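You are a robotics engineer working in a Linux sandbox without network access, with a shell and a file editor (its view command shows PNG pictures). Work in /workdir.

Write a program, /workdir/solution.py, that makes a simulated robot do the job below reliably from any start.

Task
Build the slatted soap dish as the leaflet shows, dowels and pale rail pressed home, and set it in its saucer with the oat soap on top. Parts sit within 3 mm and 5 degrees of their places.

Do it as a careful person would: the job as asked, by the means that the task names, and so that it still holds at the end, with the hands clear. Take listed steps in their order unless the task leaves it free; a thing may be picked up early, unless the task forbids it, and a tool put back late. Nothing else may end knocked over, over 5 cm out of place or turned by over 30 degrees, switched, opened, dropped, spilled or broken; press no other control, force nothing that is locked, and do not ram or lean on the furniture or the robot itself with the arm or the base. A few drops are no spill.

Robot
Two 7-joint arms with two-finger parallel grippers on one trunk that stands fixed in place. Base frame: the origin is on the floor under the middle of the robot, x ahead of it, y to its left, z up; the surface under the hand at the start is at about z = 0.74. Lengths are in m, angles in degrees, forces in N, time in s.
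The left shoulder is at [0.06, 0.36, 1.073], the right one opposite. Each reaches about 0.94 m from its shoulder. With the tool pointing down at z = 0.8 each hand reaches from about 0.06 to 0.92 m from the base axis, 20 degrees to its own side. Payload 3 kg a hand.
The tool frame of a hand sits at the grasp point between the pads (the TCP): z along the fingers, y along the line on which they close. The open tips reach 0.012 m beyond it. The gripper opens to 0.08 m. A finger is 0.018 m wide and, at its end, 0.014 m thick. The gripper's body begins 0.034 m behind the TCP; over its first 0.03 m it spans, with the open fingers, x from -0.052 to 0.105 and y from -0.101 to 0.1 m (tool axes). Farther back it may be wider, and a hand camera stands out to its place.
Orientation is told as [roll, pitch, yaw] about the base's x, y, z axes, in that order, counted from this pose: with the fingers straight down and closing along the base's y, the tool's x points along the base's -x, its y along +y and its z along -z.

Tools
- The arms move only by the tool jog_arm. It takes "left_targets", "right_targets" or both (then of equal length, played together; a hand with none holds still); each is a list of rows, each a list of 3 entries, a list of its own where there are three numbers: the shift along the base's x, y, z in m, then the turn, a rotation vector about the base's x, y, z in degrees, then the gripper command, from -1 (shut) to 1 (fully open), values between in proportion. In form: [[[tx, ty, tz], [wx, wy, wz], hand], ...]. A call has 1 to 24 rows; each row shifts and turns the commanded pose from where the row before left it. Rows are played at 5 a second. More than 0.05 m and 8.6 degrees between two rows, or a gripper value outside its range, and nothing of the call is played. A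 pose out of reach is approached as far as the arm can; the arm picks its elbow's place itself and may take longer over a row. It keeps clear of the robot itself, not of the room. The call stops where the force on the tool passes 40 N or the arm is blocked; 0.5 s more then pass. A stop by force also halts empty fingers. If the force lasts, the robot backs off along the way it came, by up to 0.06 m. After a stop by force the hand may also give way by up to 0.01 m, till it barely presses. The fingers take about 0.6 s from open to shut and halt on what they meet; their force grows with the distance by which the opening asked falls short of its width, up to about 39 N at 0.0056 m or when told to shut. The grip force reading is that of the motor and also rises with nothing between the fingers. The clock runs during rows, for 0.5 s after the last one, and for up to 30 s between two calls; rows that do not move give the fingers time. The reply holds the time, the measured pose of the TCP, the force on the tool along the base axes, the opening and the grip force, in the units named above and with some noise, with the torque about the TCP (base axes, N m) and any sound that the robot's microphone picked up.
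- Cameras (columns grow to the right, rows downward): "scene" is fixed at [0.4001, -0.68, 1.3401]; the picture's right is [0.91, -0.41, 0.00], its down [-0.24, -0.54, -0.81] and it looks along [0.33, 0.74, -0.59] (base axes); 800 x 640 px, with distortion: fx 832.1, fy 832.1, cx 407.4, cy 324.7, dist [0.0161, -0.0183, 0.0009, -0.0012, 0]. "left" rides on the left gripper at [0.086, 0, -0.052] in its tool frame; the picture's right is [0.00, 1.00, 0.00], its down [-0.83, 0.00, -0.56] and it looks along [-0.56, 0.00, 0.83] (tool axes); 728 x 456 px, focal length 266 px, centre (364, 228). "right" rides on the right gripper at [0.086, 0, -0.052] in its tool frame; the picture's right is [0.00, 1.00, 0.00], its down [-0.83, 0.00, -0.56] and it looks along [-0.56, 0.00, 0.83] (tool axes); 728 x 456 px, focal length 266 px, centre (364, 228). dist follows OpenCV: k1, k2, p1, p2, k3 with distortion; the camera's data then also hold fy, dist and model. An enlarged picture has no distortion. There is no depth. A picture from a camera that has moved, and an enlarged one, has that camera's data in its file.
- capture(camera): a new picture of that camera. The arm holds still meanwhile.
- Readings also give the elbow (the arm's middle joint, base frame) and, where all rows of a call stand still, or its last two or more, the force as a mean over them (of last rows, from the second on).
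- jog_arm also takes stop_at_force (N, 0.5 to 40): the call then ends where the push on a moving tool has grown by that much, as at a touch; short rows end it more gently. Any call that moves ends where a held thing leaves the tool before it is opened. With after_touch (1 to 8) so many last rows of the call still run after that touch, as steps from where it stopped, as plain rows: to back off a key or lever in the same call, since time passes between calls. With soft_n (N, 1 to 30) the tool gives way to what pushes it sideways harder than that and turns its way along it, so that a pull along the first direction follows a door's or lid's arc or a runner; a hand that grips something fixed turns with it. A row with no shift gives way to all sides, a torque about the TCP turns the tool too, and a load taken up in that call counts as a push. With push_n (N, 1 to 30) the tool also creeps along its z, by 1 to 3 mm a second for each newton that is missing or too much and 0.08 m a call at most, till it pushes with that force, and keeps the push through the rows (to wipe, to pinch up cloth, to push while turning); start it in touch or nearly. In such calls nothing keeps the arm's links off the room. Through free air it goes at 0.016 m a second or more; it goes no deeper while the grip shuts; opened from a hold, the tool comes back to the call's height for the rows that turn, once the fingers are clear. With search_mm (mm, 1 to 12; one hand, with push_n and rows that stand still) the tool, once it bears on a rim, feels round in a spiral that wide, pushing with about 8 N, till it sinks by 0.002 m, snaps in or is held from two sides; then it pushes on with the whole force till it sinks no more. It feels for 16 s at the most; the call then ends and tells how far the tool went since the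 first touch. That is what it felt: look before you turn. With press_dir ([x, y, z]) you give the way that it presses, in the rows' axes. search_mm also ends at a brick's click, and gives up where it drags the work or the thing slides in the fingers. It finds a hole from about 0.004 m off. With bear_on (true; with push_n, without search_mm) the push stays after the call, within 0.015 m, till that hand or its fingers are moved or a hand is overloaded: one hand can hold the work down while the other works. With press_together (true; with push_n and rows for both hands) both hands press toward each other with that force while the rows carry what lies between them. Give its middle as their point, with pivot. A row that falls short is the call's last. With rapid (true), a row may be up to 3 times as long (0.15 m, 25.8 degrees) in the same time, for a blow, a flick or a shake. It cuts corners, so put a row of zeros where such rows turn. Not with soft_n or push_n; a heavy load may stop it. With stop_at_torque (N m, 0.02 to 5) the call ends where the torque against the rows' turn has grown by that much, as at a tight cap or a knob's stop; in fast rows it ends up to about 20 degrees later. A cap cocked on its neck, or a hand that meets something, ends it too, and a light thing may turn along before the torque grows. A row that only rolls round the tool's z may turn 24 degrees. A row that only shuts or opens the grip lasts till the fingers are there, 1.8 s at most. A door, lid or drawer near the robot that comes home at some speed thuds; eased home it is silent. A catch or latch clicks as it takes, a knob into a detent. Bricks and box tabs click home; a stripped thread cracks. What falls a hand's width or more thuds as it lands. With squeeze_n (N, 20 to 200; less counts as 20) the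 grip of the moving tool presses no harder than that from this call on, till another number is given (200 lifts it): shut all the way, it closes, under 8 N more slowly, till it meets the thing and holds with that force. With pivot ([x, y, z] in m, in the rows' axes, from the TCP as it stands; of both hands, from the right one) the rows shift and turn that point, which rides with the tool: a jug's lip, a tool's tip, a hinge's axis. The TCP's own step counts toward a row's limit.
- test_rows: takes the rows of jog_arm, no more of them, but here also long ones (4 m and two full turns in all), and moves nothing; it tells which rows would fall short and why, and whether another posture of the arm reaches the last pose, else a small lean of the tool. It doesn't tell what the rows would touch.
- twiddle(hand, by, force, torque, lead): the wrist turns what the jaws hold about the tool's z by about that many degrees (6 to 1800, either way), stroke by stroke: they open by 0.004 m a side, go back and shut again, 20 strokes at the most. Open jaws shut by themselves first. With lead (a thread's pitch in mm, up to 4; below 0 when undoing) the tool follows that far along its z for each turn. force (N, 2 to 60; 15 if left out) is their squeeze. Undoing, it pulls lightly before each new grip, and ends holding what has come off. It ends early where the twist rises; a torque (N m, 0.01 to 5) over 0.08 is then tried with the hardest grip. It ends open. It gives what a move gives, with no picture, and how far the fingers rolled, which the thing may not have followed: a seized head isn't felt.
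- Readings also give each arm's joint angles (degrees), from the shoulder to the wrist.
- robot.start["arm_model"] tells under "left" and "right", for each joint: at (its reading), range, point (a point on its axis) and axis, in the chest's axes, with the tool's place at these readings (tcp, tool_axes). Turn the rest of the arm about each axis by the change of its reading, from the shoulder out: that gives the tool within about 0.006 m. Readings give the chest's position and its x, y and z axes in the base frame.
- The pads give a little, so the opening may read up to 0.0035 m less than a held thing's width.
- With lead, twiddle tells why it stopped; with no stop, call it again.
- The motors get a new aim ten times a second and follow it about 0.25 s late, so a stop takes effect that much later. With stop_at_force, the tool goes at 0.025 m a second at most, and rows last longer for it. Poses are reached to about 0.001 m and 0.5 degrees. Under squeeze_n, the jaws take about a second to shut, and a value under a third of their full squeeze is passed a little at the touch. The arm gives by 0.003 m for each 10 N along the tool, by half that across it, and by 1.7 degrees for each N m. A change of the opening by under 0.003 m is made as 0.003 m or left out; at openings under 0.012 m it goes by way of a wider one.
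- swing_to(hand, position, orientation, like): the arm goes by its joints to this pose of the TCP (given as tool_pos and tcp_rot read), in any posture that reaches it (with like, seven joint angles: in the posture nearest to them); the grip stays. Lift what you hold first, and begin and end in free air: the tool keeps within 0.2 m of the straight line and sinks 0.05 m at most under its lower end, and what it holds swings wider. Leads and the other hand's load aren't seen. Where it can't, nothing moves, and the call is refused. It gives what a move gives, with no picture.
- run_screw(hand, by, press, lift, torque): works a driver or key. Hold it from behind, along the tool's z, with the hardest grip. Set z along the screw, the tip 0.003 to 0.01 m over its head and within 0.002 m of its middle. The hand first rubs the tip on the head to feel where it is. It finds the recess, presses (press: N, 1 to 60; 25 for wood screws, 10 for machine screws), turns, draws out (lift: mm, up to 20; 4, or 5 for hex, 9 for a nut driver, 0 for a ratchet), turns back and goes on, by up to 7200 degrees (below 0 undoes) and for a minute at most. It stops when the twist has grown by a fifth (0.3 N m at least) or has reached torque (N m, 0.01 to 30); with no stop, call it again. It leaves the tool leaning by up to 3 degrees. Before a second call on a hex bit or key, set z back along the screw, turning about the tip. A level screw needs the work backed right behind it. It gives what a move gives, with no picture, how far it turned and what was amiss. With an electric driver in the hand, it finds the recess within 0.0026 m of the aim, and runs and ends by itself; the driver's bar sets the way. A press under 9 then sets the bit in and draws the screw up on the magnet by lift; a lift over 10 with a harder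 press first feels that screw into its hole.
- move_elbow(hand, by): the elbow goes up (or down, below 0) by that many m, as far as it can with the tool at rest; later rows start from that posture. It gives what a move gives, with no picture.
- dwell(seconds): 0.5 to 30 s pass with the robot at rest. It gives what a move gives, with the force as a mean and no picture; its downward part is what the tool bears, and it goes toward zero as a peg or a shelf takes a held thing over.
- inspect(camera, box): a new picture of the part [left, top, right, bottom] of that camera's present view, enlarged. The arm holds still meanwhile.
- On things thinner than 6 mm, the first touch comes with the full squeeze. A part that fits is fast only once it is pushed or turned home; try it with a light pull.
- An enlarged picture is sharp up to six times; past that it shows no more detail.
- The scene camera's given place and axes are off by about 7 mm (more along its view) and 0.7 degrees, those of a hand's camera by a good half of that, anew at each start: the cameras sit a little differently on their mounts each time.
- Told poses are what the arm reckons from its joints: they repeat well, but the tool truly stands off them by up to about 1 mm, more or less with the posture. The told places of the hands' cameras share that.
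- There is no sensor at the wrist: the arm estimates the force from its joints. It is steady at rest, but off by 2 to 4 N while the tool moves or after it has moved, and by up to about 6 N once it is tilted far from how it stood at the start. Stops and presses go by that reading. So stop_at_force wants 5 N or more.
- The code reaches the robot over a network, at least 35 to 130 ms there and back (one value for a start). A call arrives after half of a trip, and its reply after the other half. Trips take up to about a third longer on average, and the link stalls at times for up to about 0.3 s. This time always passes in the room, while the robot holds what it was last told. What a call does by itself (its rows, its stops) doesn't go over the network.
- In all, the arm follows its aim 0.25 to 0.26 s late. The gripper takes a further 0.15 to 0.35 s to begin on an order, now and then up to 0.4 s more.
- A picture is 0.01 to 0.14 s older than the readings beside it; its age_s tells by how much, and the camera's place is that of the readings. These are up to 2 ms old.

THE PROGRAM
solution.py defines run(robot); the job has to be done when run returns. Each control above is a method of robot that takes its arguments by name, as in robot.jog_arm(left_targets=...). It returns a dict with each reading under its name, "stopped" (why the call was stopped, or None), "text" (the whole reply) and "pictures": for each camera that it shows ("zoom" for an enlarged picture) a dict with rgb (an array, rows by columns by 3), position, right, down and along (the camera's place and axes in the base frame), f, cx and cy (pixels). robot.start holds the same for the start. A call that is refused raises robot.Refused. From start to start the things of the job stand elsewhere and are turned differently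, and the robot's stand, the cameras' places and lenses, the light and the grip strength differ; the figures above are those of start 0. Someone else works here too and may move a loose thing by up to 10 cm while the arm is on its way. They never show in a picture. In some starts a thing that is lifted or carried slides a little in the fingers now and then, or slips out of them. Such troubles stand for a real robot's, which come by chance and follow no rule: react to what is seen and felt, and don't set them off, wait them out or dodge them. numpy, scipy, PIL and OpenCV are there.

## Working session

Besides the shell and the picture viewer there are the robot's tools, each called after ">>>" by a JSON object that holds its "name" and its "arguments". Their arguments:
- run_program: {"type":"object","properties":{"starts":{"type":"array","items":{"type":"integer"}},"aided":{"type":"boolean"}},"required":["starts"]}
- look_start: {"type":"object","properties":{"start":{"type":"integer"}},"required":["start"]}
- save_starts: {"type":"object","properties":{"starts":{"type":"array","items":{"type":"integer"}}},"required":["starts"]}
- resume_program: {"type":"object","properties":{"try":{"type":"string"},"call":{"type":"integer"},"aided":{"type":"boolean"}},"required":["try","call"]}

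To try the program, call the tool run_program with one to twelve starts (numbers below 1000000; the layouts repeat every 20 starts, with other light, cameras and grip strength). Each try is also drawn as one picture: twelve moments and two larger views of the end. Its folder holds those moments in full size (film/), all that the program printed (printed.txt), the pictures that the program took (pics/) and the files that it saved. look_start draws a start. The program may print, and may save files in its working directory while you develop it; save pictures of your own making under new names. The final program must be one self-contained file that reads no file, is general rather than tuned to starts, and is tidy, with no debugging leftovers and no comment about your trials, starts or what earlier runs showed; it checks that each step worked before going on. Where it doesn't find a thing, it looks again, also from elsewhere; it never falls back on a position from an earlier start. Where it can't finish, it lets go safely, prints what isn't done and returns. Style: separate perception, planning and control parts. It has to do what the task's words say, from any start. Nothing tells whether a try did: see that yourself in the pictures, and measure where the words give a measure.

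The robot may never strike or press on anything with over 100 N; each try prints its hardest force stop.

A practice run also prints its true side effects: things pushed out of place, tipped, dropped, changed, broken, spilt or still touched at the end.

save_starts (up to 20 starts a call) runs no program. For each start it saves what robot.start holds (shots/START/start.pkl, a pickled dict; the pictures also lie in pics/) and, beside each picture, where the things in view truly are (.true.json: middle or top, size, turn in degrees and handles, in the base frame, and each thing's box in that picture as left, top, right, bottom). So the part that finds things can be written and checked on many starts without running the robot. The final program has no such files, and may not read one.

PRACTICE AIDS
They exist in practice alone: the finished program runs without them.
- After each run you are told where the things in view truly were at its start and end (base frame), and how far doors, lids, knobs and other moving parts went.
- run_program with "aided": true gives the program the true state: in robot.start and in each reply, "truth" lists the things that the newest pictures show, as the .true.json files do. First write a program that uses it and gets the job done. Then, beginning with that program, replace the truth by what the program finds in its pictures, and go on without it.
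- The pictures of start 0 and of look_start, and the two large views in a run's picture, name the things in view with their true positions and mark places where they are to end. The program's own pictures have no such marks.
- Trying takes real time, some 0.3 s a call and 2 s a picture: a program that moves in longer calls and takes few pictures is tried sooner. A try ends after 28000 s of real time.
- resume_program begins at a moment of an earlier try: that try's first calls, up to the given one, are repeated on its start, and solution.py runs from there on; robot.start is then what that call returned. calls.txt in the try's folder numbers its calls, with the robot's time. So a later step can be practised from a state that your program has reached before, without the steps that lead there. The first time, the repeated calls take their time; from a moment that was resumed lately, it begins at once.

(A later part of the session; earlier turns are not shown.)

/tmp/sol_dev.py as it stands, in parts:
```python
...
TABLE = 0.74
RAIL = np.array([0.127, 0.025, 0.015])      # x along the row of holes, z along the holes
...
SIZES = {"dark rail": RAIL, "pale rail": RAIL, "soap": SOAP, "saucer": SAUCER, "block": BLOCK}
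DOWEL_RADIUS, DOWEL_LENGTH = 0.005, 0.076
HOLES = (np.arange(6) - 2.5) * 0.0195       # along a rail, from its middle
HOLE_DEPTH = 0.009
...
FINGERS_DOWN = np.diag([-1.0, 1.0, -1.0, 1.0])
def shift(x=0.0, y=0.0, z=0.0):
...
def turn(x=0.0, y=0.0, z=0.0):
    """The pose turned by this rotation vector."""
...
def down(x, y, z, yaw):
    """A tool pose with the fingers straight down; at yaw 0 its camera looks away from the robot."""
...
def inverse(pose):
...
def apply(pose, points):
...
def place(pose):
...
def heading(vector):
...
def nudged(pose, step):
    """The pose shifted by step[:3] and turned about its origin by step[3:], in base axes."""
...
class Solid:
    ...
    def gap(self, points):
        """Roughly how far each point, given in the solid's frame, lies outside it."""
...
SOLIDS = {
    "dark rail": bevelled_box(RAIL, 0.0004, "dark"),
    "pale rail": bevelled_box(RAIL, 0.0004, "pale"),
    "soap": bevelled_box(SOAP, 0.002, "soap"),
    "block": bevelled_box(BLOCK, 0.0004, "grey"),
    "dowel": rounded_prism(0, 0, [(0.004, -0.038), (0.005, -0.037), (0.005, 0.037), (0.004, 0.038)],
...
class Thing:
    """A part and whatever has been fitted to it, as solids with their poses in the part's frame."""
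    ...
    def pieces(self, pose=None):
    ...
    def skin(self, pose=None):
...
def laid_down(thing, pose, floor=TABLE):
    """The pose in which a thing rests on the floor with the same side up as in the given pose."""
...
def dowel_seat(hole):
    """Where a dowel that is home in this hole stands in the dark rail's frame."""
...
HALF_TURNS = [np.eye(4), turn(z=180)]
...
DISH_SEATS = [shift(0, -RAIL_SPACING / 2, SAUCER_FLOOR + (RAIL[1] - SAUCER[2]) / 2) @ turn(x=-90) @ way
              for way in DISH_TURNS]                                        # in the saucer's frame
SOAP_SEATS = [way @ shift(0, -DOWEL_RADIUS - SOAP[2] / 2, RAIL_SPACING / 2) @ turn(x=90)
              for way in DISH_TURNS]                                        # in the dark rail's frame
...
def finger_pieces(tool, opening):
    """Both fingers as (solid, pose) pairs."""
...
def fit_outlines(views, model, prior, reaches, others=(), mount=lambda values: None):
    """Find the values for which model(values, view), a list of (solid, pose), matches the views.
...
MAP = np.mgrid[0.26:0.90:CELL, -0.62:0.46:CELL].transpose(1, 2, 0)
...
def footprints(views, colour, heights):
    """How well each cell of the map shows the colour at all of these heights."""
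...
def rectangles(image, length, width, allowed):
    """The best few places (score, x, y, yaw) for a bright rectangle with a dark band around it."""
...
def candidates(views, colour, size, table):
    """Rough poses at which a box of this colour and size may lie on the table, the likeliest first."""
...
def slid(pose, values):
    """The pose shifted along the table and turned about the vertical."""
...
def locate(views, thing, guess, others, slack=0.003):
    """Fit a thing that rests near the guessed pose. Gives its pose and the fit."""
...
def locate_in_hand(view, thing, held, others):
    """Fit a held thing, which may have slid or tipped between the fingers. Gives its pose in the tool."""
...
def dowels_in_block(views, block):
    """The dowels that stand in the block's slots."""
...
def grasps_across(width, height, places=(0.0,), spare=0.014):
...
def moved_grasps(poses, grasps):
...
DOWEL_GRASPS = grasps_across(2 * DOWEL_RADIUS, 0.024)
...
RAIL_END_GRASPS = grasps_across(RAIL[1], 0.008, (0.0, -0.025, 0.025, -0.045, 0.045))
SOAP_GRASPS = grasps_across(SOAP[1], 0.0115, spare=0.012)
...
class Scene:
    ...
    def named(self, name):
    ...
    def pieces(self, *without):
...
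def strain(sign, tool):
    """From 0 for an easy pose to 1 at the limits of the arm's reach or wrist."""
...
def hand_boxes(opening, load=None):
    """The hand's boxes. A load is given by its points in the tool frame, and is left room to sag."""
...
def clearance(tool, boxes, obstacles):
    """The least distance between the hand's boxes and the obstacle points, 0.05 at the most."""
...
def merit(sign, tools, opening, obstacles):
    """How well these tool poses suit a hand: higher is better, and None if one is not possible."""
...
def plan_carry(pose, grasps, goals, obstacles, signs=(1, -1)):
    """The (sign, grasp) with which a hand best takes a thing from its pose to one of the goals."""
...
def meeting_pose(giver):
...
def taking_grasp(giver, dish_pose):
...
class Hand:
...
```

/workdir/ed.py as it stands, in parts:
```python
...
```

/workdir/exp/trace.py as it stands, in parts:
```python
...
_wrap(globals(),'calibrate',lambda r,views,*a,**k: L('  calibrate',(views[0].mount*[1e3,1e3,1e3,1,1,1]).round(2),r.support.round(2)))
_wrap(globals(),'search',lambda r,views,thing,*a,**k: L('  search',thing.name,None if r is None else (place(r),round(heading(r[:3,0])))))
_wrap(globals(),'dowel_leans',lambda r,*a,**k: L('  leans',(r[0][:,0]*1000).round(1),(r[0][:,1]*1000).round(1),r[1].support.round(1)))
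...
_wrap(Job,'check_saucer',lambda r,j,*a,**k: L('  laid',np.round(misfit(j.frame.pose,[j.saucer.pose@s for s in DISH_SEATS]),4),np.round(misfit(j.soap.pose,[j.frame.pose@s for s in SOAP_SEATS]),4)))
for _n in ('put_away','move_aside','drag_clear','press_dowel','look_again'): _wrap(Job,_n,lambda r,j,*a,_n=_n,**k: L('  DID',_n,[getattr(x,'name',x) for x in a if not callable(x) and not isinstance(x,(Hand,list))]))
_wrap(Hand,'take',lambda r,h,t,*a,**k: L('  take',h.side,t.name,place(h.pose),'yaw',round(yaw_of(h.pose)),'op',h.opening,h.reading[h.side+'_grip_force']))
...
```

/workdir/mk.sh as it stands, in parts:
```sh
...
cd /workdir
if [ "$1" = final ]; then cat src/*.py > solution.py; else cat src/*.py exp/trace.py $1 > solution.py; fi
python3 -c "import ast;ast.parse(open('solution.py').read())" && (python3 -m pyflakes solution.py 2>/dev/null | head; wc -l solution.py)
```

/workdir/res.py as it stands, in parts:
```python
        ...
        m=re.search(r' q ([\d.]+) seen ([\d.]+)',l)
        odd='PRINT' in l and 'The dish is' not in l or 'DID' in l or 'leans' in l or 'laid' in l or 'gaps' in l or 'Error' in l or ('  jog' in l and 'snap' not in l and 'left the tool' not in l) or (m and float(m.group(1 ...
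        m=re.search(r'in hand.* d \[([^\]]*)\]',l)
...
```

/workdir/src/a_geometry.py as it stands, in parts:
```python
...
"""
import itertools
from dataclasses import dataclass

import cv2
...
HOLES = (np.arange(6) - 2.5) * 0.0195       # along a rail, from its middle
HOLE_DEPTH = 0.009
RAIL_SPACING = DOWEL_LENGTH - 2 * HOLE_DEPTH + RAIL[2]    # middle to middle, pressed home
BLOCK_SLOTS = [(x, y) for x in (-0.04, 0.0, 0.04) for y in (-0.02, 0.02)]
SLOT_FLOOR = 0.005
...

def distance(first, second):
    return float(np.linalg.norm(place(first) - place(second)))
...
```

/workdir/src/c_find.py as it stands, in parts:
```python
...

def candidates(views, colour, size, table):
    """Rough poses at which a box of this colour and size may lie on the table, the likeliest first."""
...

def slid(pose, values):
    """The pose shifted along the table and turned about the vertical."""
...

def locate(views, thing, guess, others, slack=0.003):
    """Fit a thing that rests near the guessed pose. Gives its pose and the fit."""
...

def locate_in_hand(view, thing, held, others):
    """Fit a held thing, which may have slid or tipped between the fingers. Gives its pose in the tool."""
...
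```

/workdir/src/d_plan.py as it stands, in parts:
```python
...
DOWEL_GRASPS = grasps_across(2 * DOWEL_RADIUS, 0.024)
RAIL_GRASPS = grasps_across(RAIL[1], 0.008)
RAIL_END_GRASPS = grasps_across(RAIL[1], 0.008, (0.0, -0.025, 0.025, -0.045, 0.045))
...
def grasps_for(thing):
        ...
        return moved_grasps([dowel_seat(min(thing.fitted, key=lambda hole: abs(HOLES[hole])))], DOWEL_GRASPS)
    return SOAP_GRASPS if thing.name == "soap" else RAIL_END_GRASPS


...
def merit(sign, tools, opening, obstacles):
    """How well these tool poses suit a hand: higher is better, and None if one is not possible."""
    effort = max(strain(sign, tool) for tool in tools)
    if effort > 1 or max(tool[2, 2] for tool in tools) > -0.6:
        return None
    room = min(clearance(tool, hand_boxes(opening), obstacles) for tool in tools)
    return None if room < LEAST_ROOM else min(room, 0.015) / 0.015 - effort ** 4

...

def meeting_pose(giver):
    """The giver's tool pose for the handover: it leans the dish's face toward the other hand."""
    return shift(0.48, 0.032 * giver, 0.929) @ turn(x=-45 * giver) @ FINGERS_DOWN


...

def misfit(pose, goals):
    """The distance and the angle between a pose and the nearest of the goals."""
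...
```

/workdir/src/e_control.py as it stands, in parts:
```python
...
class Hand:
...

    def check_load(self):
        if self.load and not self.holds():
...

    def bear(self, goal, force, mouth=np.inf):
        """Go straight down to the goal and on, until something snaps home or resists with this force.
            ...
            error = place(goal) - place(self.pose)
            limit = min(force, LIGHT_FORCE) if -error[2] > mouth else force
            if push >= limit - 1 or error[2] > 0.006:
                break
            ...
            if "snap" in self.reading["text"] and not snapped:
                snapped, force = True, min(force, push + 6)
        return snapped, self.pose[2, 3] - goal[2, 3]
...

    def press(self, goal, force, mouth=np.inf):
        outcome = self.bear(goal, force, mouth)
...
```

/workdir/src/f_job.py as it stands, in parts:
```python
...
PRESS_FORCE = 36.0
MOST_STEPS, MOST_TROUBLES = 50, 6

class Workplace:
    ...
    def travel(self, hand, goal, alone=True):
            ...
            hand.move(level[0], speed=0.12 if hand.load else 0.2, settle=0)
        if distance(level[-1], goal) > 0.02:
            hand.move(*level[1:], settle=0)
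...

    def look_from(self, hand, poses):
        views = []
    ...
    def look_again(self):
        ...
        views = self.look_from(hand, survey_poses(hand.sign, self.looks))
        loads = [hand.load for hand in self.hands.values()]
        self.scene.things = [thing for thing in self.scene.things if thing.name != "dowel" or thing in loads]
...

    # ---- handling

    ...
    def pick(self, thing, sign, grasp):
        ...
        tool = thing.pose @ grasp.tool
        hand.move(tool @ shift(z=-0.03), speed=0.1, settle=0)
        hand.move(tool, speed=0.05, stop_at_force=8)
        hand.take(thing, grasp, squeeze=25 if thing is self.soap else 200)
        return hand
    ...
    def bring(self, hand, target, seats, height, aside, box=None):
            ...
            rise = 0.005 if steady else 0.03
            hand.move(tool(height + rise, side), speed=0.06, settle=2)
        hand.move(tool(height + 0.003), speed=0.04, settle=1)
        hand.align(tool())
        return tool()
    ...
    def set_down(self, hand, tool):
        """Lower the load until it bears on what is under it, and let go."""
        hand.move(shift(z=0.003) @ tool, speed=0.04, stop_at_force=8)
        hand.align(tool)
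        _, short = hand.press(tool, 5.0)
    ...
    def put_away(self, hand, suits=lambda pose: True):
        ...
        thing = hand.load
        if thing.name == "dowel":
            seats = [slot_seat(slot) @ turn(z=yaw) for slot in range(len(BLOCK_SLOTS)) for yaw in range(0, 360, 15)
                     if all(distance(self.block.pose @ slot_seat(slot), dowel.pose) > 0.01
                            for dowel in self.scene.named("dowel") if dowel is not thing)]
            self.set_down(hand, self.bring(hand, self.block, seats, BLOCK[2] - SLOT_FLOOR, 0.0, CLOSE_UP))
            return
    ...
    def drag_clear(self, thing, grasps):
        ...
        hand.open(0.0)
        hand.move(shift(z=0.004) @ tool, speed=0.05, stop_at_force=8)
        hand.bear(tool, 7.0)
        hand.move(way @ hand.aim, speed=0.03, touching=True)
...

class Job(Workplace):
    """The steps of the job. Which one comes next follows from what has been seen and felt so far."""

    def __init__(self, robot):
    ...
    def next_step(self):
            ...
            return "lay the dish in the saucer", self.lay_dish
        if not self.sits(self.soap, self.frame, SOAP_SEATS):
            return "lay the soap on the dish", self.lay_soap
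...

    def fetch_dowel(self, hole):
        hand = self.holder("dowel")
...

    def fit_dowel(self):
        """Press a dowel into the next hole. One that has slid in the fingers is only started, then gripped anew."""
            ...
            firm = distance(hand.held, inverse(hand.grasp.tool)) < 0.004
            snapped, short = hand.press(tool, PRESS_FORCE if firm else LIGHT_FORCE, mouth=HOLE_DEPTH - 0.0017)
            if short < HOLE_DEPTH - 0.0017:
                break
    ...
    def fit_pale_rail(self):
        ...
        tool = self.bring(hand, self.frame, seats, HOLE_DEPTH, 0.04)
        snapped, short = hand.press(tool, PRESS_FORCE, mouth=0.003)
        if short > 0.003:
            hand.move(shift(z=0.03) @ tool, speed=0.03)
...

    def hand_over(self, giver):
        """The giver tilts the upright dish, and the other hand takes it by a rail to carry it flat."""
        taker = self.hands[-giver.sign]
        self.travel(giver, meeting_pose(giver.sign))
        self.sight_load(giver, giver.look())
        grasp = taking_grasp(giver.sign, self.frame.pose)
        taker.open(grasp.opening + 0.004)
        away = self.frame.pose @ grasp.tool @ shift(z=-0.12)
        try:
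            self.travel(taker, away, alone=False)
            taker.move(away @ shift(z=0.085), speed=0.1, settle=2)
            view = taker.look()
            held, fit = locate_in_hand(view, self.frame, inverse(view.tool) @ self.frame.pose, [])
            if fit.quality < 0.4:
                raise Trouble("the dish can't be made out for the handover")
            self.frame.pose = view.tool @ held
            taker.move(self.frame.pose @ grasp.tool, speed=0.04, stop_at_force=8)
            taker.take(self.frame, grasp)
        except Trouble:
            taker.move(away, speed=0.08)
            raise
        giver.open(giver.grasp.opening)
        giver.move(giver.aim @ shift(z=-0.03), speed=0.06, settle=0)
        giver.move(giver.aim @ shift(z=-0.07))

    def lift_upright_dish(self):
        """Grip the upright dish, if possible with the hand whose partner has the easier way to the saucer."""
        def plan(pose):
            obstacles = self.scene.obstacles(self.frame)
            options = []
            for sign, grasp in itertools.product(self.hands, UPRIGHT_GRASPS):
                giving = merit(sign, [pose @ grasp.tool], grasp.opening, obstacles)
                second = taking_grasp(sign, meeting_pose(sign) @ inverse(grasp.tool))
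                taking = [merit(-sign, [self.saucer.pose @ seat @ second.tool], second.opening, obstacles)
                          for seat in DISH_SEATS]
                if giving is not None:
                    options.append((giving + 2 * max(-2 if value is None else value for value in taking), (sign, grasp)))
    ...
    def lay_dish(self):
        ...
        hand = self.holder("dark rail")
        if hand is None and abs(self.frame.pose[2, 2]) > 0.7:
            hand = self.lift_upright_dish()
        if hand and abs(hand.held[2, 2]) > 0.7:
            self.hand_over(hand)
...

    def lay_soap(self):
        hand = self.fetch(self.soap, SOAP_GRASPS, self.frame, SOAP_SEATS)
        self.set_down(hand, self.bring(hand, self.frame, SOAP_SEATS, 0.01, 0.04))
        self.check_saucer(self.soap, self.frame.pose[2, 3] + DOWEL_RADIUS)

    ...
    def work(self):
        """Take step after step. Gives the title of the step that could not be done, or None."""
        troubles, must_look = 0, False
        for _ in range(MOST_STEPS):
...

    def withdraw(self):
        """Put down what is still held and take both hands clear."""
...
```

```bash
cd /workdir && cp -r src src_v2 && cat > t.py <<'E'
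from ed import *
rep(A,"import itertools\n","import itertools\nfrom collections import Counter\n")
rep(A,"HOLE_DEPTH = 0.009\n","HOLE_DEPTH = 0.009\nHOLE_MOUTH = 0.0073                         # a part that stands prouder than this is not yet in\n")
# ---------------- perception
sub(C,"def candidates(","def slid(",'''def candidates(views, colour, size, table, floor=0.0):
    """Rough poses at which a box of this colour and size may lie, the likeliest first."""
    image = footprints(views, colour, (floor + 0.15 * size[2], floor + size[2])) * (table > 0)
    allowed = (table > 0.005) & (MAP[..., 1] > MAP[0, 0, 1] + 0.1)
    return [shift(x, y, TABLE + floor + size[2] / 2) @ turn(z=yaw)
            for score, x, y, yaw in rectangles(image, size[0], size[1], allowed) if score > 0.2]


def resting_ways(thing):
    """How a thing may rest: the size of its box as it stands, and its poses in that box."""
    if thing.name == "dowel":
        width = 2 * DOWEL_RADIUS
        return [((DOWEL_LENGTH, width, width), [turn(y=-90)]), ((width, width, DOWEL_LENGTH), [np.eye(4)])]
    ways = [(SIZES[thing.name], HALF_TURNS if thing.fitted else HALF_TURNS[:1])]
    if "pale rail" in thing.fitted:
        ways.append((RAIL[[0, 2, 1]], [turn(x=90), turn(x=-90)]))
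    return ways


''')
sub(C,"def locate(","def locate_in_hand",'''def locate(views, thing, guess, others, slack=0.003, may_tilt=False):
    """Fit a thing that rests near the guessed pose. Gives its pose and the fit."""
    def pose(values):
        return nudged(slid(guess, values), [0, 0, *values[3:6], 0]) if may_tilt else slid(guess, values)

    fit = fit_outlines(views, lambda values, view: thing.pieces(pose(values)),
                       [slack, slack, 700 * slack] + may_tilt * [slack, 8.0, 8.0],
                       [1.5 * slack] + may_tilt * [slack, 0.003] + [0.002, 0.001], others)
    return pose(fit.values), fit


def search(views, thing, table, others, likely=()):
    """Look for a thing at the likely poses, on the table and on top of other things. Gives its pose, or None."""
    def taken(pose):
        return any(solid is SOLIDS[thing.name] and distance(pose, own) < 0.009 for solid, own in others)

    found, score = None, 0.45
    for floor, may_tilt in ((0.0, False), (0.004, True), (0.013, True), (0.024, True)):
        guesses = list(likely) if floor < 0.01 else []
        for size, ways in resting_ways(thing):
            guesses += [pose @ way for pose in candidates(views, SOLIDS[thing.name].colour, size, table, floor)
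                        for way in ways]
        for guess in guesses:
            pose, fit = locate(views, thing, guess, others, 0.005, may_tilt)
            value = fit.quality * min(1.0, fit.seen.sum()) - 0.08 * may_tilt
            if value > score and not taken(pose):
                found, score = pose, value
        if score > 0.72:
            break
    return found


''')
# ---------------- planning
rep(D,'''RAIL_GRASPS = grasps''','''FALLEN_GRASPS = moved_grasps([turn(y=90) @ half for half in HALF_TURNS],      # the camera at the short end
                             grasps_across(2 * DOWEL_RADIUS, 0.009, (0.026, 0.017))[1::2])
RAIL_GRASPS = grasps''')
rep(D,'''    return SOAP_GRASPS if thing.name == "soap" else RAIL_END_GRASPS
''','''    return {"soap": SOAP_GRASPS, "dowel": FALLEN_GRASPS}.get(thing.name, RAIL_END_GRASPS)
''')
rep(D,'''    effort = max(strain(sign, tool) for tool in tools)
    if effort > 1 or max(tool[2, 2] for tool in tools) > -0.6:
        return None
    room = min(clearance(tool, hand_boxes(opening), obstacles) for tool in tools)
''','''    boxes, effort = hand_boxes(opening), max(strain(sign, tool) for tool in tools)
    if effort > 1 or any(tool[2, 2] > -0.6 or tool[2, 3] + (boxes * tool[2, :3]).min(axis=1).sum(axis=1).min()
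                         < TABLE + 0.0005 for tool in tools):
        return None
    room = min(clearance(tool, boxes, obstacles) for tool in tools)
''')
rep(D,'''def meeting_pose(giver):
    """The giver's tool pose for the handover: it leans the dish's face toward the other hand."""
    return shift(0.48, 0.032 * giver, 0.929) @ turn(x=-45 * giver) @ FINGERS_DOWN
''','''def meeting_pose(giver, thing):
    """The giver's tool pose for a handover: it leans the dish's face or a dowel's end toward the other hand."""
    yaw = -90 * giver if thing.name == "dowel" else 0
    return shift(0.48, 0.032 * giver, 0.929) @ turn(x=-45 * giver) @ down(0, 0, 0, yaw)
''')
# ---------------- control
rep(E_,"def bear(self, goal, force, mouth=np.inf):","def bear(self, goal, force, mouth=1.0):")
rep(E_,"def press(self, goal, force, mouth=np.inf):","def press(self, goal, force, mouth=1.0):")
rep(E_,"            limit = min(force, LIGHT_FORCE) if -error[2] > mouth else force\n",
 "            limit = np.interp(-error[2], [mouth - 0.003, mouth], [force, min(force, LIGHT_FORCE)])\n")
rep(E_,"snapped, force = True, min(force, push + 6)","snapped, force, mouth = True, min(force, push + 6), 1.0")
rep(E_,'''    def check_load(self):''','''    def approach(self, goal, settle=1):
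        """Go to a pose close to things, slowly and stopping at a touch."""
        self.move(goal, speed=0.05, settle=settle, stop_at_force=9)

    def check_load(self):''')
# ---------------- job
rep(F,"MOST_STEPS, MOST_TROUBLES = 50, 6","MOST_TRIES = 12")
sub(F,"        if distance(level[-1], goal) > 0.02:","    def look_from",'''        if distance(level[-1], goal) > 0.002:
            hand.move(*level[1:], settle=0)
            hand.approach(goal, settle=2)
        else:
            hand.move(*level[1:-1], goal, settle=2)

''')
sub(F,"        loads = [hand.load for hand in self.hands.values()]","    # ---- handling",'''        scene, loads = self.scene, [hand.load for hand in self.hands.values()]
        scene.things = [thing for thing in scene.things if thing.name != "dowel" or thing in loads]
        for thing, base, seats in ((self.block, None, []), (self.saucer, None, []), (self.pale, None, []),
                                   (self.frame, self.saucer, DISH_SEATS), (self.soap, self.frame, SOAP_SEATS)):
            if thing in scene.things and thing not in loads:
                likely = [laid_down(thing, thing.pose)] + [base.pose @ seat for seat in seats if thing is self.soap
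                                                           or "pale rail" in thing.fitted]
                pose = search(views, thing, scene.table, scene.pieces(thing), likely)
                if pose is None:
                    raise Trouble(f"the {thing.name} is not to be seen")
                if corner_gap(thing, pose) > 0.003:
                    thing.pose = pose
        scene.things += dowels_in_block(views, self.block)
        for _ in range(len(HOLES) - len(self.frame.fitted) - len(scene.named("dowel"))):
            pose = search(views, Thing("dowel", None), scene.table, scene.pieces())
            if pose is not None:
                scene.things.append(Thing("dowel", pose))

''')
rep(D,"def misfit(",'''def corner_gap(thing, pose):
    """How far a thing would stick out of its present shape if it stood at this other pose."""
    return cKDTree(thing.skin()).query(thing.skin(pose))[0].max()


def misfit(''')
rep(F,'''        hand.move(tool @ shift(z=-0.03), speed=0.1, settle=0)
        hand.move(tool, speed=0.05, stop_at_force=8)
''','''        hand.move(tool @ shift(z=-0.045), speed=0.06, settle=0)
        hand.approach(tool)
''')
rep(F,"            hand.move(tool(height + rise, side), speed=0.06, settle=2)\n        hand.move(tool(height + 0.003), speed=0.04, settle=1)\n",
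 "            hand.approach(tool(height + rise, side), settle=2)\n        hand.approach(tool(height + 0.003))\n")
rep(F,"        hand.move(shift(z=0.003) @ tool, speed=0.04, stop_at_force=8)\n","        hand.approach(shift(z=0.003) @ tool)\n")
rep(F,"        hand.move(shift(z=0.004) @ tool, speed=0.05, stop_at_force=8)\n","        hand.approach(shift(z=0.004) @ tool)\n")
rep(F,'''        if thing.name == "dowel":
            seats =''','''        if thing.name == "dowel" and upright(hand.held):
            seats =''')
rep(A,"def distance(first",'''def upright(pose):
    """Whether the pose's z axis is about in line with that of the frame it is given in."""
    return abs(pose[2, 2]) > 0.7


def distance(first''')
# handover moves to the workplace
s=open(F).read(); i=s.index("    def hand_over(self, giver):"); j=s.index("    def lift_upright_dish"); s=s[:i]+s[j:]
s=s.replace('''

class Job(Workplace):''','''
    def hand_over(self, giver):
        """Turn a load by a right angle: the giver tilts it halfway, and the other hand takes it from the side."""
        thing, taker = giver.load, self.hands[-giver.sign]
        if taker.load:
            self.put_away(taker)
        self.travel(giver, meeting_pose(giver.sign, thing))
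        if thing.name == "dowel":
            grasp = DOWEL_GRASPS[0]
            thing.pose = thing.pose if giver.held[0, 2] < 0 else thing.pose @ turn(x=180)
        else:
            self.sight_load(giver, giver.look())
            grasp = taking_grasp(giver.sign, thing.pose)
        taker.open(grasp.opening + 0.004)
        away = thing.pose @ grasp.tool @ shift(z=-0.12)
        try:
            self.travel(taker, away, alone=False)
            taker.move(away @ shift(z=0.085), speed=0.1, settle=2)
            view = taker.look()
            held, fit = locate_in_hand(view, thing, inverse(view.tool) @ thing.pose,
                                       finger_pieces(giver.pose, giver.opening))
            if fit.quality < 0.4:
                raise Trouble(f"the {thing.name} can't be made out for the handover")
            thing.pose = view.tool @ held
            taker.approach(thing.pose @ grasp.tool)
            taker.take(thing, grasp)
        except Trouble:
            taker.move(away, speed=0.08)
            raise
        giver.open(giver.grasp.opening)
        giver.move(giver.aim @ shift(z=-0.03), speed=0.06, settle=0)
        giver.move(giver.aim @ shift(z=-0.07))
        return taker


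class Job(Workplace):''')
open(F,'w').write(s)
rep(F,"meeting_pose(sign) @ inverse","meeting_pose(sign, self.frame) @ inverse")
rep(F,'''for dowel in self.scene.named("dowel")
                 for hole in (holes[0], holes[-1])]''','''for dowel in self.scene.named("dowel")
                 if upright(dowel.pose) for hole in (holes[0], holes[-1])]''')
sub(F,"    def fetch_dowel(","    def fit_dowel",'''    def lift_fallen_dowel(self, dowel, hole):
        """Grip a dowel that lies flat, with a hand whose partner can bring it to the hole."""
        def plan(pose):
            return plan_carry(pose, FALLEN_GRASPS, [pose], obstacles, givers)

        grasp, obstacles = DOWEL_GRASPS[0], self.scene.obstacles(dowel)
        goal = self.frame.pose @ dowel_seat(hole) @ grasp.tool
        givers = [-sign for sign in self.hands if merit(sign, [goal], grasp.opening, obstacles) is not None]
        if not plan(dowel.pose):
            self.move_aside(dowel, plan)
        return self.pick(dowel, *plan(dowel.pose))

    def fetch_dowel(self, hole):
        """A hand that holds a dowel ready for the hole. One that has fallen over is taken first."""
        hand = self.holder("dowel")
        fallen = [dowel for dowel in self.scene.named("dowel") if not upright(dowel.pose)]
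        if hand is None and fallen:
            self.place_frame()
            hand = self.lift_fallen_dowel(fallen[0], hole)
        if hand and not upright(hand.held):
            hand = self.hand_over(hand)
        if hand and self.seat_for(hand, self.frame, [dowel_seat(hole)]) is not None:
            return hand
        if hand:
            self.put_away(hand)
        self.place_frame()
        for dowel in sorted(self.scene.named("dowel"), key=lambda dowel: distance(dowel.pose, self.frame.pose)):
            plan = upright(dowel.pose) and self.dowel_plan(dowel, self.frame.pose, hole)
            if plan:
                sign, dowel.pose = plan[1]
                return self.pick(dowel, sign, DOWEL_GRASPS[0])
        raise Trouble("no dowel is to be had")

''')
rep(F,'''mouth=HOLE_DEPTH - 0.0017)
            if short < HOLE_DEPTH - 0.0017:''','''HOLE_MOUTH)
            if snapped or short < HOLE_MOUTH:''')
rep(F,'''hand.press(tool, PRESS_FORCE, mouth=0.003)
        if short > 0.003:''','''hand.press(tool, PRESS_FORCE, HOLE_MOUTH)
        if not snapped and short > HOLE_MOUTH:''')
rep(F,'''        if hand is None and abs(self.frame.pose[2, 2]) > 0.7:''','''        if hand is None and upright(self.frame.pose):''')
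rep(F,'''        if hand and abs(hand.held[2, 2]) > 0.7:''','''        if hand and upright(hand.held):''')
rep(F,'''    def lay_soap(self):
        hand = self.fetch(self.soap, SOAP_GRASPS, self.frame, SOAP_SEATS)
        self.set_down(hand, self.bring(hand, self.frame, SOAP_SEATS, 0.01, 0.04))
''','''    def soap_seats(self):
        """The soap's seats on the dish, drawn halfway toward the saucer's middle."""
        offset = place(self.saucer.pose) - place(self.frame.pose @ SOAP_SEATS[0])
        return [shift(*offset * [0.5, 0.5, 0] @ self.frame.pose[:3, :3]) @ seat for seat in SOAP_SEATS]

    def lay_soap(self):
        hand = self.fetch(self.soap, SOAP_GRASPS, self.frame, self.soap_seats())
        self.set_down(hand, self.bring(hand, self.frame, self.soap_seats(), 0.01, 0.04))
''')
rep(F,"self.sits(self.soap, self.frame, SOAP_SEATS)","self.sits(self.soap, self.frame, self.soap_seats())")
sub(F,"        troubles, must_look = 0, False","    def withdraw",'''        tries, in_doubt = Counter(), False
        while self.next_step() or in_doubt:
            title, step = self.next_step() or ("check the result", None)
            tries[title] += 1
            if tries[title] > MOST_TRIES:
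                return title
            try:
                if in_doubt and self.scene:
                    self.look_again()
                else:
                    step()
                in_doubt = False
            except Trouble as trouble:
                print(f"{title}: {trouble}")
                in_doubt = True
        return None

''')
rep('exp/trace.py',"None if r is None else (place(r),round(heading(r[:3,0])))","None if r is None else (place(r),round(heading(r[:3,0])),r[2,:3].round(2))")
rep('exp/trace.py',"'press_dowel','look_again')","'press_dowel','look_again','hand_over')")
E
python3 t.py && ./mk.sh && cat > t.py <<'E'
from off import *
import time
j=job_from('021_start9')
_l=S.locate
def loc(views,thing,guess,*a,**k):
    r=_l(views,thing,guess,*a,**k)
    if r[1].quality>0.3: print('  ',thing.name,len(a),S.place(r[0]),r[0][2,:3].round(2),round(r[1].quality,2),r[1].seen.sum().round(1))
    return r
S.locate=loc
for h in (5,4): j.frame.fitted[h]=(S.SOLIDS['dowel'],S.dowel_seat(h))
j.look_from=lambda hand,poses:[V(d) for d in j.vs[26:30]]
t=time.time(); j.look_again(); print(time.time()-t)
for t in j.scene.things: print(t.name,S.place(t.pose),t.pose[:3,2])
tr(j.vs[29],'dowel')
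E
python3 t.py | cut -c1-150
```

```text
1738 solution.py
   block 3 [0.5295 0.2274 0.752 ] [0. 0. 1.] 0.89 4.0
   block 3 [0.5295 0.2274 0.752 ] [0. 0. 1.] 0.89 4.0
   saucer 3 [ 0.5691 -0.0491  0.7465] [0. 0. 1.] 0.8 3.7
   saucer 3 [ 0.5692 -0.049   0.7465] [0. 0. 1.] 0.79 3.7
   saucer 3 [ 0.5072 -0.4176  0.7465] [0. 0. 1.] 0.4 2.2
   pale rail 3 [ 0.5289 -0.2232  0.7475] [0. 0. 1.] 1.0 3.0
   pale rail 3 [ 0.5289 -0.2232  0.7475] [0. 0. 1.] 1.0 3.0
   pale rail 3 [ 0.5464 -0.2765  0.7475] [0. 0. 1.] 0.39 3.0
   dark rail 3 [0.4012 0.1532 0.7475] [0. 0. 1.] 0.8 11.3
   dark rail 3 [0.4012 0.1532 0.7475] [0. 0. 1.] 0.8 11.3
   soap 3 [ 0.3576 -0.0967  0.753 ] [0. 0. 1.] 0.99 4.0
   soap 3 [ 0.3576 -0.0967  0.753 ] [0. 0. 1.] 0.98 4.0
   soap 3 [ 0.8393 -0.0497  0.753 ] [0. 0. 1.] 0.33 2.0
   dowel 2 [0.5306 0.2472 0.783 ] [0. 0. 1.] 0.95 2.8
   dowel 2 [0.5676 0.2042 0.783 ] [0. 0. 1.] 0.95 2.9
   dowel 2 [0.5704 0.2442 0.783 ] [0. 0. 1.] 0.94 2.9
   dowel 3 [0.454 0.131 0.745] [1. 0. 0.] 1.0 3.6
   dowel 3 [ 0.3741 -0.0886  0.745 ] [1. 0. 0.] 0.67 1.9
   dowel 3 [ 0.3306 -0.071   0.745 ] [1. 0. 0.] 0.41 2.5
   dowel 3 [0.4056 0.1241 0.778 ] [0. 0. 1.] 0.95 0.4
5.744711875915527
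dark rail [0.4021 0.1551 0.7475] [0. 0. 1.]
pale rail [ 0.5283 -0.2231  0.7475] [0. 0. 1.]
soap [ 0.3572 -0.0965  0.753 ] [0. 0. 1.]
saucer [ 0.5692 -0.049   0.7465] [0. 0. 1.]
block [0.529 0.227 0.752] [0. 0. 1.]
dowel [0.5306 0.2472 0.783 ] [0. 0. 1.]
dowel [0.5676 0.2042 0.783 ] [0. 0. 1.]
dowel [0.5704 0.2442 0.783 ] [0. 0. 1.]
dowel [0.454 0.131 0.745] [-0.9797  0.2003  0.    ]
    slat dowel None {'centre': [0.404, 0.124, 0.784], 'yaw': 42.0, 'tilt': 1, 'foot_top_z': [0.746, 0.822]}
    slat dowel None {'centre': [0.406, 0.104, 0.784], 'yaw': 49.0, 'tilt': 0, 'foot_top_z': [0.746, 0.822]}
    slat dowel None {'centre': [0.53, 0.247, 0.783], 'yaw': 86.0, 'tilt': 0, 'foot_top_z': [0.745, 0.821]}
    slat dowel None {'centre': [0.453, 0.131, 0.745], 'yaw': -102.0, 'tilt': 90, 'foot_top_z': [0.739, 0.751]}
    slat dowel None {'centre': [0.57, 0.244, 0.783], 'yaw': 85.0, 'tilt': 0, 'foot_top_z': [0.745, 0.821]}
    slat dowel None {'centre': [0.567, 0.204, 0.783], 'yaw': 85.0, 'tilt': 0, 'foot_top_z': [0.745, 0.821]}
    dowel block None {'centre': [0.528, 0.227, 0.752], 'yaw': -95.0, 'tilt': 0, 'foot_top_z': [0.74, 0.764]}
```

```bash
cd /workdir && cat > t.py <<'E'
from ed import *
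rep(C,'''    def taken(pose):
        return any(solid is SOLIDS[thing.name] and distance(pose, own) < 0.009 for solid, own in others)
''','''    def taken(pose):
        core = apply(pose, SOLIDS[thing.name].skin / 2)
        return any(solid.gap(apply(inverse(own), core)).min() < -0.002 for solid, own in others
                   if SOLIDS["saucer"] not in (solid, SOLIDS[thing.name]))
''')
E
python3 t.py; cat > exp/fault.py <<'E'

# ---- fault injection: let go of loads during level travel
import random
_CH={'dowel':0.3,'pale rail':0.0,'upright':0.0,'flat':0.0,'soap':0.0}
_MAXF={'dowel':2}
_CNT=Counter(); _RNG=[None]
_mv=Hand.move
def _fmove(h,*w,**k):
    if _RNG[0] is None: _RNG[0]=random.Random(str(h.robot.start['left_tool_pos'])+str(h.robot.start['pictures']['left']['position']))
    if h.load and len(w)>1:
        kind=h.load.name
        if kind=='dark rail' and 'pale rail' in h.load.fitted: kind='upright' if upright(h.held) else 'flat'
        if _CNT[kind]<_MAXF.get(kind,1) and (kind!='dowel' or upright(h.held)) and _RNG[0].random()<_CH.get(kind,0):
            _CNT[kind]+=1
            rows=h.rows(list(w),0.22)[:20]; n=_RNG[0].randrange(0,max(1,len(rows)-1)) if kind!='upright' else 0
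            rows=rows[:n+3]
            g=2*(h.opening+0.012)/0.08-1
            a=max(0,n-1)
            rows=[[r[0],r[1],g if i>=a else r[2]] for i,r in enumerate(rows)]+[[[0,0,0],[0,0,0],g]]*2
            h.play(rows); h.rest(); h.rest()
            L('FAULT',kind,n,place(h.pose)); _print('FAULT',kind)
            h.check_load()
    return _mv(h,*w,**k)
Hand.move=_fmove
E
sed -i "s/ or 'DID' in l/ or 'DID' in l or 'FAULT' in l/" res.py; ./mk.sh exp/fault.py
```

```text
1764 solution.py
```

>>> {"name": "run_program", "arguments": {"starts": [9,12,4,6], "aided": true}}

```text
start 9: the program ran to its end; ended at 300 s after 158 calls; force stops 0; side effects: dish dowel on the floor; picture: runs/022_start9/film.png
truly, at the start (base frame, m): drip saucer middle [0.567, -0.049, 0.746], turned -97.0 degrees; dark rail middle [0.401, 0.155, 0.747], turned 98.0 degrees; oat soap middle [0.356, -0.097, 0.753], turned 116.0 degrees; slat dowel middle [0.489, 0.249, 0.783], turned 86.0 degrees; slat dowel middle [0.486, 0.209, 0.783], turned 86.0 degrees; slat dowel middle [0.529, 0.246, 0.783], turned 86.0 degrees; slat dowel middle [0.526, 0.206, 0.783], turned 86.0 degrees; slat dowel middle [0.569, 0.244, 0.783], turned 86.0 degrees; slat dowel middle [0.566, 0.204, 0.783], turned 86.0 degrees; pale rail middle [0.527, -0.223, 0.747], turned 108.0 degrees; dowel block middle [0.528, 0.226, 0.752], turned -94.0 degrees; leaflet middle [0.792, -0.032, 0.873], turned -101.0 degrees; honey lip balm middle [0.555, -0.382, 0.776], turned -100.0 degrees; honey lip balm middle [0.505, -0.382, 0.776], turned -25.0 degrees; rose lip balm middle [0.455, -0.382, 0.776], turned -125.0 degrees; rose lip balm middle [0.555, -0.428, 0.776], turned -50.0 degrees
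truly, at the end (base frame, m): drip saucer middle [0.567, -0.049, 0.746], turned -97.0 degrees; dark rail middle [0.401, 0.154, 0.747], turned 98.0 degrees; oat soap middle [0.356, -0.097, 0.753], turned 116.0 degrees; slat dowel middle [0.175, 0.527, 0.005], turned -120.0 degrees; slat dowel middle [0.408, 0.106, 0.784], turned 47.0 degrees; slat dowel middle [0.529, 0.246, 0.783], turned 86.0 degrees; slat dowel middle [0.527, 0.206, 0.783], turned 86.0 degrees; slat dowel middle [0.569, 0.244, 0.783], turned 86.0 degrees; slat dowel middle [0.566, 0.204, 0.783], turned 86.0 degrees; pale rail middle [0.527, -0.223, 0.747], turned 108.0 degrees; rose lip balm middle [0.455, -0.382, 0.776], turned -125.0 degrees; honey lip balm middle [0.505, -0.382, 0.776], turned -25.0 degrees; honey lip balm middle [0.555, -0.382, 0.776], turned -100.0 degrees; mint lip balm middle [0.455, -0.428, 0.776], turned -75.0 degrees; mint lip balm middle [0.505, -0.428, 0.776], turned -150.0 degrees; pouring block middle [0.505, -0.405, 0.75], turned -90.0 degrees
FAULT dowel
fit dowel 2: the dowel slipped out of the left hand
fit dowel 2: there is no way to get at the dowel
fit dowel 2: the right hand stopped short: out of reach
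FAULT dowel
fit dowel 2: the dowel slipped out of the left hand
fit dowel 2: the right hand stopped short: out of reach
fit dowel 2: the right hand stopped short: out of reach
fit dowel 2: the right hand stopped short: out of reach
fit dowel 2: the right hand stopped short: out of reach
fit dowel 2: the right hand stopped short: out of reach
fit dowel 2: the right hand stopped short: out of reach
withdraw: the right hand stopped short: out of reach
withdraw: the right hand stopped short: out of reach
withdraw: the right hand stopped short: out of reach
Not done from this step on: fit dowel 2.

start 12: the program ran to its end; ended at 535 s after 354 calls; force stops 0; side effects: none; picture: runs/022_start12/film.png
truly, at the start (base frame, m): drip saucer middle [0.7, 0.025, 0.746], turned -102.0 degrees; dark rail middle [0.518, 0.16, 0.747], turned 8.0 degrees; oat soap middle [0.521, 0.004, 0.753], turned 145.0 degrees; slat dowel middle [0.65, 0.224, 0.783], turned 81.0 degrees; slat dowel middle [0.644, 0.184, 0.783], turned 81.0 degrees; slat dowel middle [0.69, 0.217, 0.783], turned 81.0 degrees; slat dowel middle [0.684, 0.178, 0.783], turned 81.0 degrees; slat dowel middle [0.729, 0.211, 0.783], turned 81.0 degrees; slat dowel middle [0.723, 0.172, 0.783], turned 81.0 degrees; pale rail middle [0.56, -0.205, 0.747], turned -102.0 degrees; honey lip balm middle [0.655, -0.382, 0.776], turned -25.0 degrees; rose lip balm middle [0.605, -0.382, 0.776], turned -125.0 degrees; honey lip balm middle [0.705, -0.382, 0.776], turned -100.0 degrees; dowel block middle [0.687, 0.198, 0.752], turned -99.0 degrees; mint lip balm middle [0.655, -0.428, 0.776], turned -150.0 degrees; leaflet middle [0.951, -0.1, 0.873], turned -82.0 degrees
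truly, at the end (base frame, m): drip saucer middle [0.7, 0.025, 0.746], turned -102.0 degrees; dark rail middle [0.736, 0.017, 0.758], turned -102.0 degrees; oat soap middle [0.7, 0.024, 0.775], turned 77.0 degrees; slat dowel middle [0.694, -0.004, 0.757], turned -104.0 degrees; slat dowel middle [0.69, -0.023, 0.757], turned -102.0 degrees; slat dowel middle [0.703, 0.034, 0.757], turned -103.0 degrees; slat dowel middle [0.699, 0.015, 0.757], turned -102.0 degrees; slat dowel middle [0.711, 0.072, 0.757], turned -102.0 degrees; slat dowel middle [0.707, 0.053, 0.757], turned -102.0 degrees; pale rail middle [0.665, 0.032, 0.758], turned -102.0 degrees; mint lip balm middle [0.605, -0.428, 0.776], turned -75.0 degrees; rose lip balm middle [0.605, -0.382, 0.776], turned -125.0 degrees; mint lip balm middle [0.655, -0.428, 0.776], turned -150.0 degrees; honey lip balm middle [0.655, -0.382, 0.776], turned -25.0 degrees; pouring block middle [0.655, -0.405, 0.75], turned -90.0 degrees; display stand middle [0.675, -0.59, 0.766], turned -90.0 degrees
The dish is built and lies in its saucer with the soap.

start 4: the program ran to its end; ended at 451 s after 181 calls; force stops 0; side effects: none; picture: runs/022_start4/film.png
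truly, at the start (base frame, m): drip saucer middle [0.683, -0.033, 0.746], turned -78.0 degrees; dark rail middle [0.494, -0.02, 0.747], turned 2.0 degrees; oat soap middle [0.561, -0.157, 0.753], turned 92.0 degrees; slat dowel middle [0.66, 0.189, 0.783], turned 67.0 degrees; slat dowel middle [0.645, 0.153, 0.783], turned 67.0 degrees; slat dowel middle [0.697, 0.174, 0.783], turned 67.0 degrees; slat dowel middle [0.681, 0.137, 0.783], turned 67.0 degrees; slat dowel middle [0.734, 0.158, 0.783], turned 67.0 degrees; slat dowel middle [0.718, 0.121, 0.783], turned 67.0 degrees; pale rail middle [0.488, -0.304, 0.747], turned 9.0 degrees; dowel block middle [0.689, 0.155, 0.752], turned -113.0 degrees; honey lip balm middle [0.605, -0.432, 0.776], turned -25.0 degrees; rose lip balm middle [0.555, -0.432, 0.776], turned -125.0 degrees; honey lip balm middle [0.655, -0.432, 0.776], turned -100.0 degrees; mint lip balm middle [0.605, -0.478, 0.776], turned -150.0 degrees; mint lip balm middle [0.555, -0.478, 0.776], turned -75.0 degrees
truly, at the end (base frame, m): drip saucer middle [0.683, -0.033, 0.746], turned -78.0 degrees; dark rail middle [0.495, -0.02, 0.747], turned 2.0 degrees; oat soap middle [0.561, -0.157, 0.753], turned 92.0 degrees; slat dowel middle [0.66, 0.19, 0.783], turned 67.0 degrees; slat dowel middle [0.544, -0.019, 0.784], turned 56.0 degrees; slat dowel middle [0.697, 0.174, 0.783], turned 67.0 degrees; slat dowel middle [0.465, 0.114, 0.745], turned -60.0 degrees; slat dowel middle [0.734, 0.158, 0.783], turned 67.0 degrees; slat dowel middle [0.482, 0.104, 0.745], turned 109.0 degrees; pale rail middle [0.488, -0.304, 0.747], turned 9.0 degrees; mint lip balm middle [0.555, -0.478, 0.776], turned -75.0 degrees; rose lip balm middle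 [0.555, -0.432, 0.776], turned -125.0 degrees; mint lip balm middle [0.605, -0.478, 0.776], turned -150.0 degrees; honey lip balm middle [0.605, -0.432, 0.776], turned -25.0 degrees; pouring block middle [0.605, -0.455, 0.75], turned -90.0 degrees; rose lip balm middle [0.655, -0.478, 0.776], turned -50.0 degrees
FAULT dowel
fit dowel 2: the dowel slipped out of the left hand
FAULT dowel
fit dowel 2: the dowel slipped out of the left hand
fit dowel 2: the right hand stopped short: stopped in row 7 (right hand): the force on the
fit dowel 2: there is no way to get at the dowel
fit dowel 2: the right hand stopped short: stopped in row 7 (right hand): the force on the
fit dowel 2: the right hand stopped short: stopped in row 6 (right hand): the force on the
Not done from this step on: fit dowel 2.

start 6: the program ran to its end; ended at 725 s after 441 calls; force stops 0; side effects: none; picture: runs/022_start6/film.png
truly, at the start (base frame, m): drip saucer middle [0.447, -0.187, 0.746], turned -100.0 degrees; dark rail middle [0.434, 0.216, 0.747], turned 58.0 degrees; oat soap middle [0.654, -0.067, 0.753], turned -66.0 degrees; slat dowel middle [0.585, 0.198, 0.783], turned 72.0 degrees; slat dowel middle [0.573, 0.159, 0.783], turned 72.0 degrees; slat dowel middle [0.623, 0.186, 0.783], turned 72.0 degrees; slat dowel middle [0.611, 0.147, 0.783], turned 72.0 degrees; slat dowel middle [0.661, 0.173, 0.783], turned 72.0 degrees; slat dowel middle [0.649, 0.135, 0.783], turned 72.0 degrees; pale rail middle [0.496, 0.052, 0.747], turned -148.0 degrees; rose lip balm middle [0.505, -0.332, 0.776], turned -125.0 degrees; dowel block middle [0.617, 0.166, 0.752], turned -108.0 degrees; honey lip balm middle [0.555, -0.332, 0.776], turned -25.0 degrees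; honey lip balm middle [0.605, -0.332, 0.776], turned -100.0 degrees; mint lip balm middle [0.505, -0.378, 0.776], turned -75.0 degrees; mint lip balm middle [0.555, -0.378, 0.776], turned -150.0 degrees
truly, at the end (base frame, m): drip saucer middle [0.447, -0.187, 0.746], turned -100.0 degrees; dark rail middle [0.484, -0.193, 0.758], turned -100.0 degrees; oat soap middle [0.447, -0.186, 0.775], turned -99.0 degrees; slat dowel middle [0.453, -0.158, 0.757], turned -99.0 degrees; slat dowel middle [0.456, -0.138, 0.757], turned -100.0 degrees; slat dowel middle [0.446, -0.196, 0.757], turned 80.0 degrees; slat dowel middle [0.449, -0.177, 0.757], turned -100.0 degrees; slat dowel middle [0.44, -0.235, 0.757], turned -100.0 degrees; slat dowel middle [0.443, -0.215, 0.757], turned -100.0 degrees; pale rail middle [0.412, -0.18, 0.758], turned 80.0 degrees; mint lip balm middle [0.505, -0.378, 0.776], turned -75.0 degrees; rose lip balm middle [0.505, -0.332, 0.776], turned -125.0 degrees; mint lip balm middle [0.555, -0.378, 0.776], turned -150.0 degrees; display stand middle [0.575, -0.54, 0.766], turned -90.0 degrees; honey lip balm middle [0.555, -0.332, 0.776], turned -25.0 degrees; rose lip balm middle [0.605, -0.378, 0.776], turned -50.0 degrees
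fit dowel 3: the dowel slipped out of the left hand
FAULT dowel
fit dowel 3: the dowel slipped out of the left hand
FAULT dowel
fit dowel 4: the dowel slipped out of the left hand
fit dowel 4: there is no way to get at the dowel
The dish is built and lies in its saucer with the soap.
```

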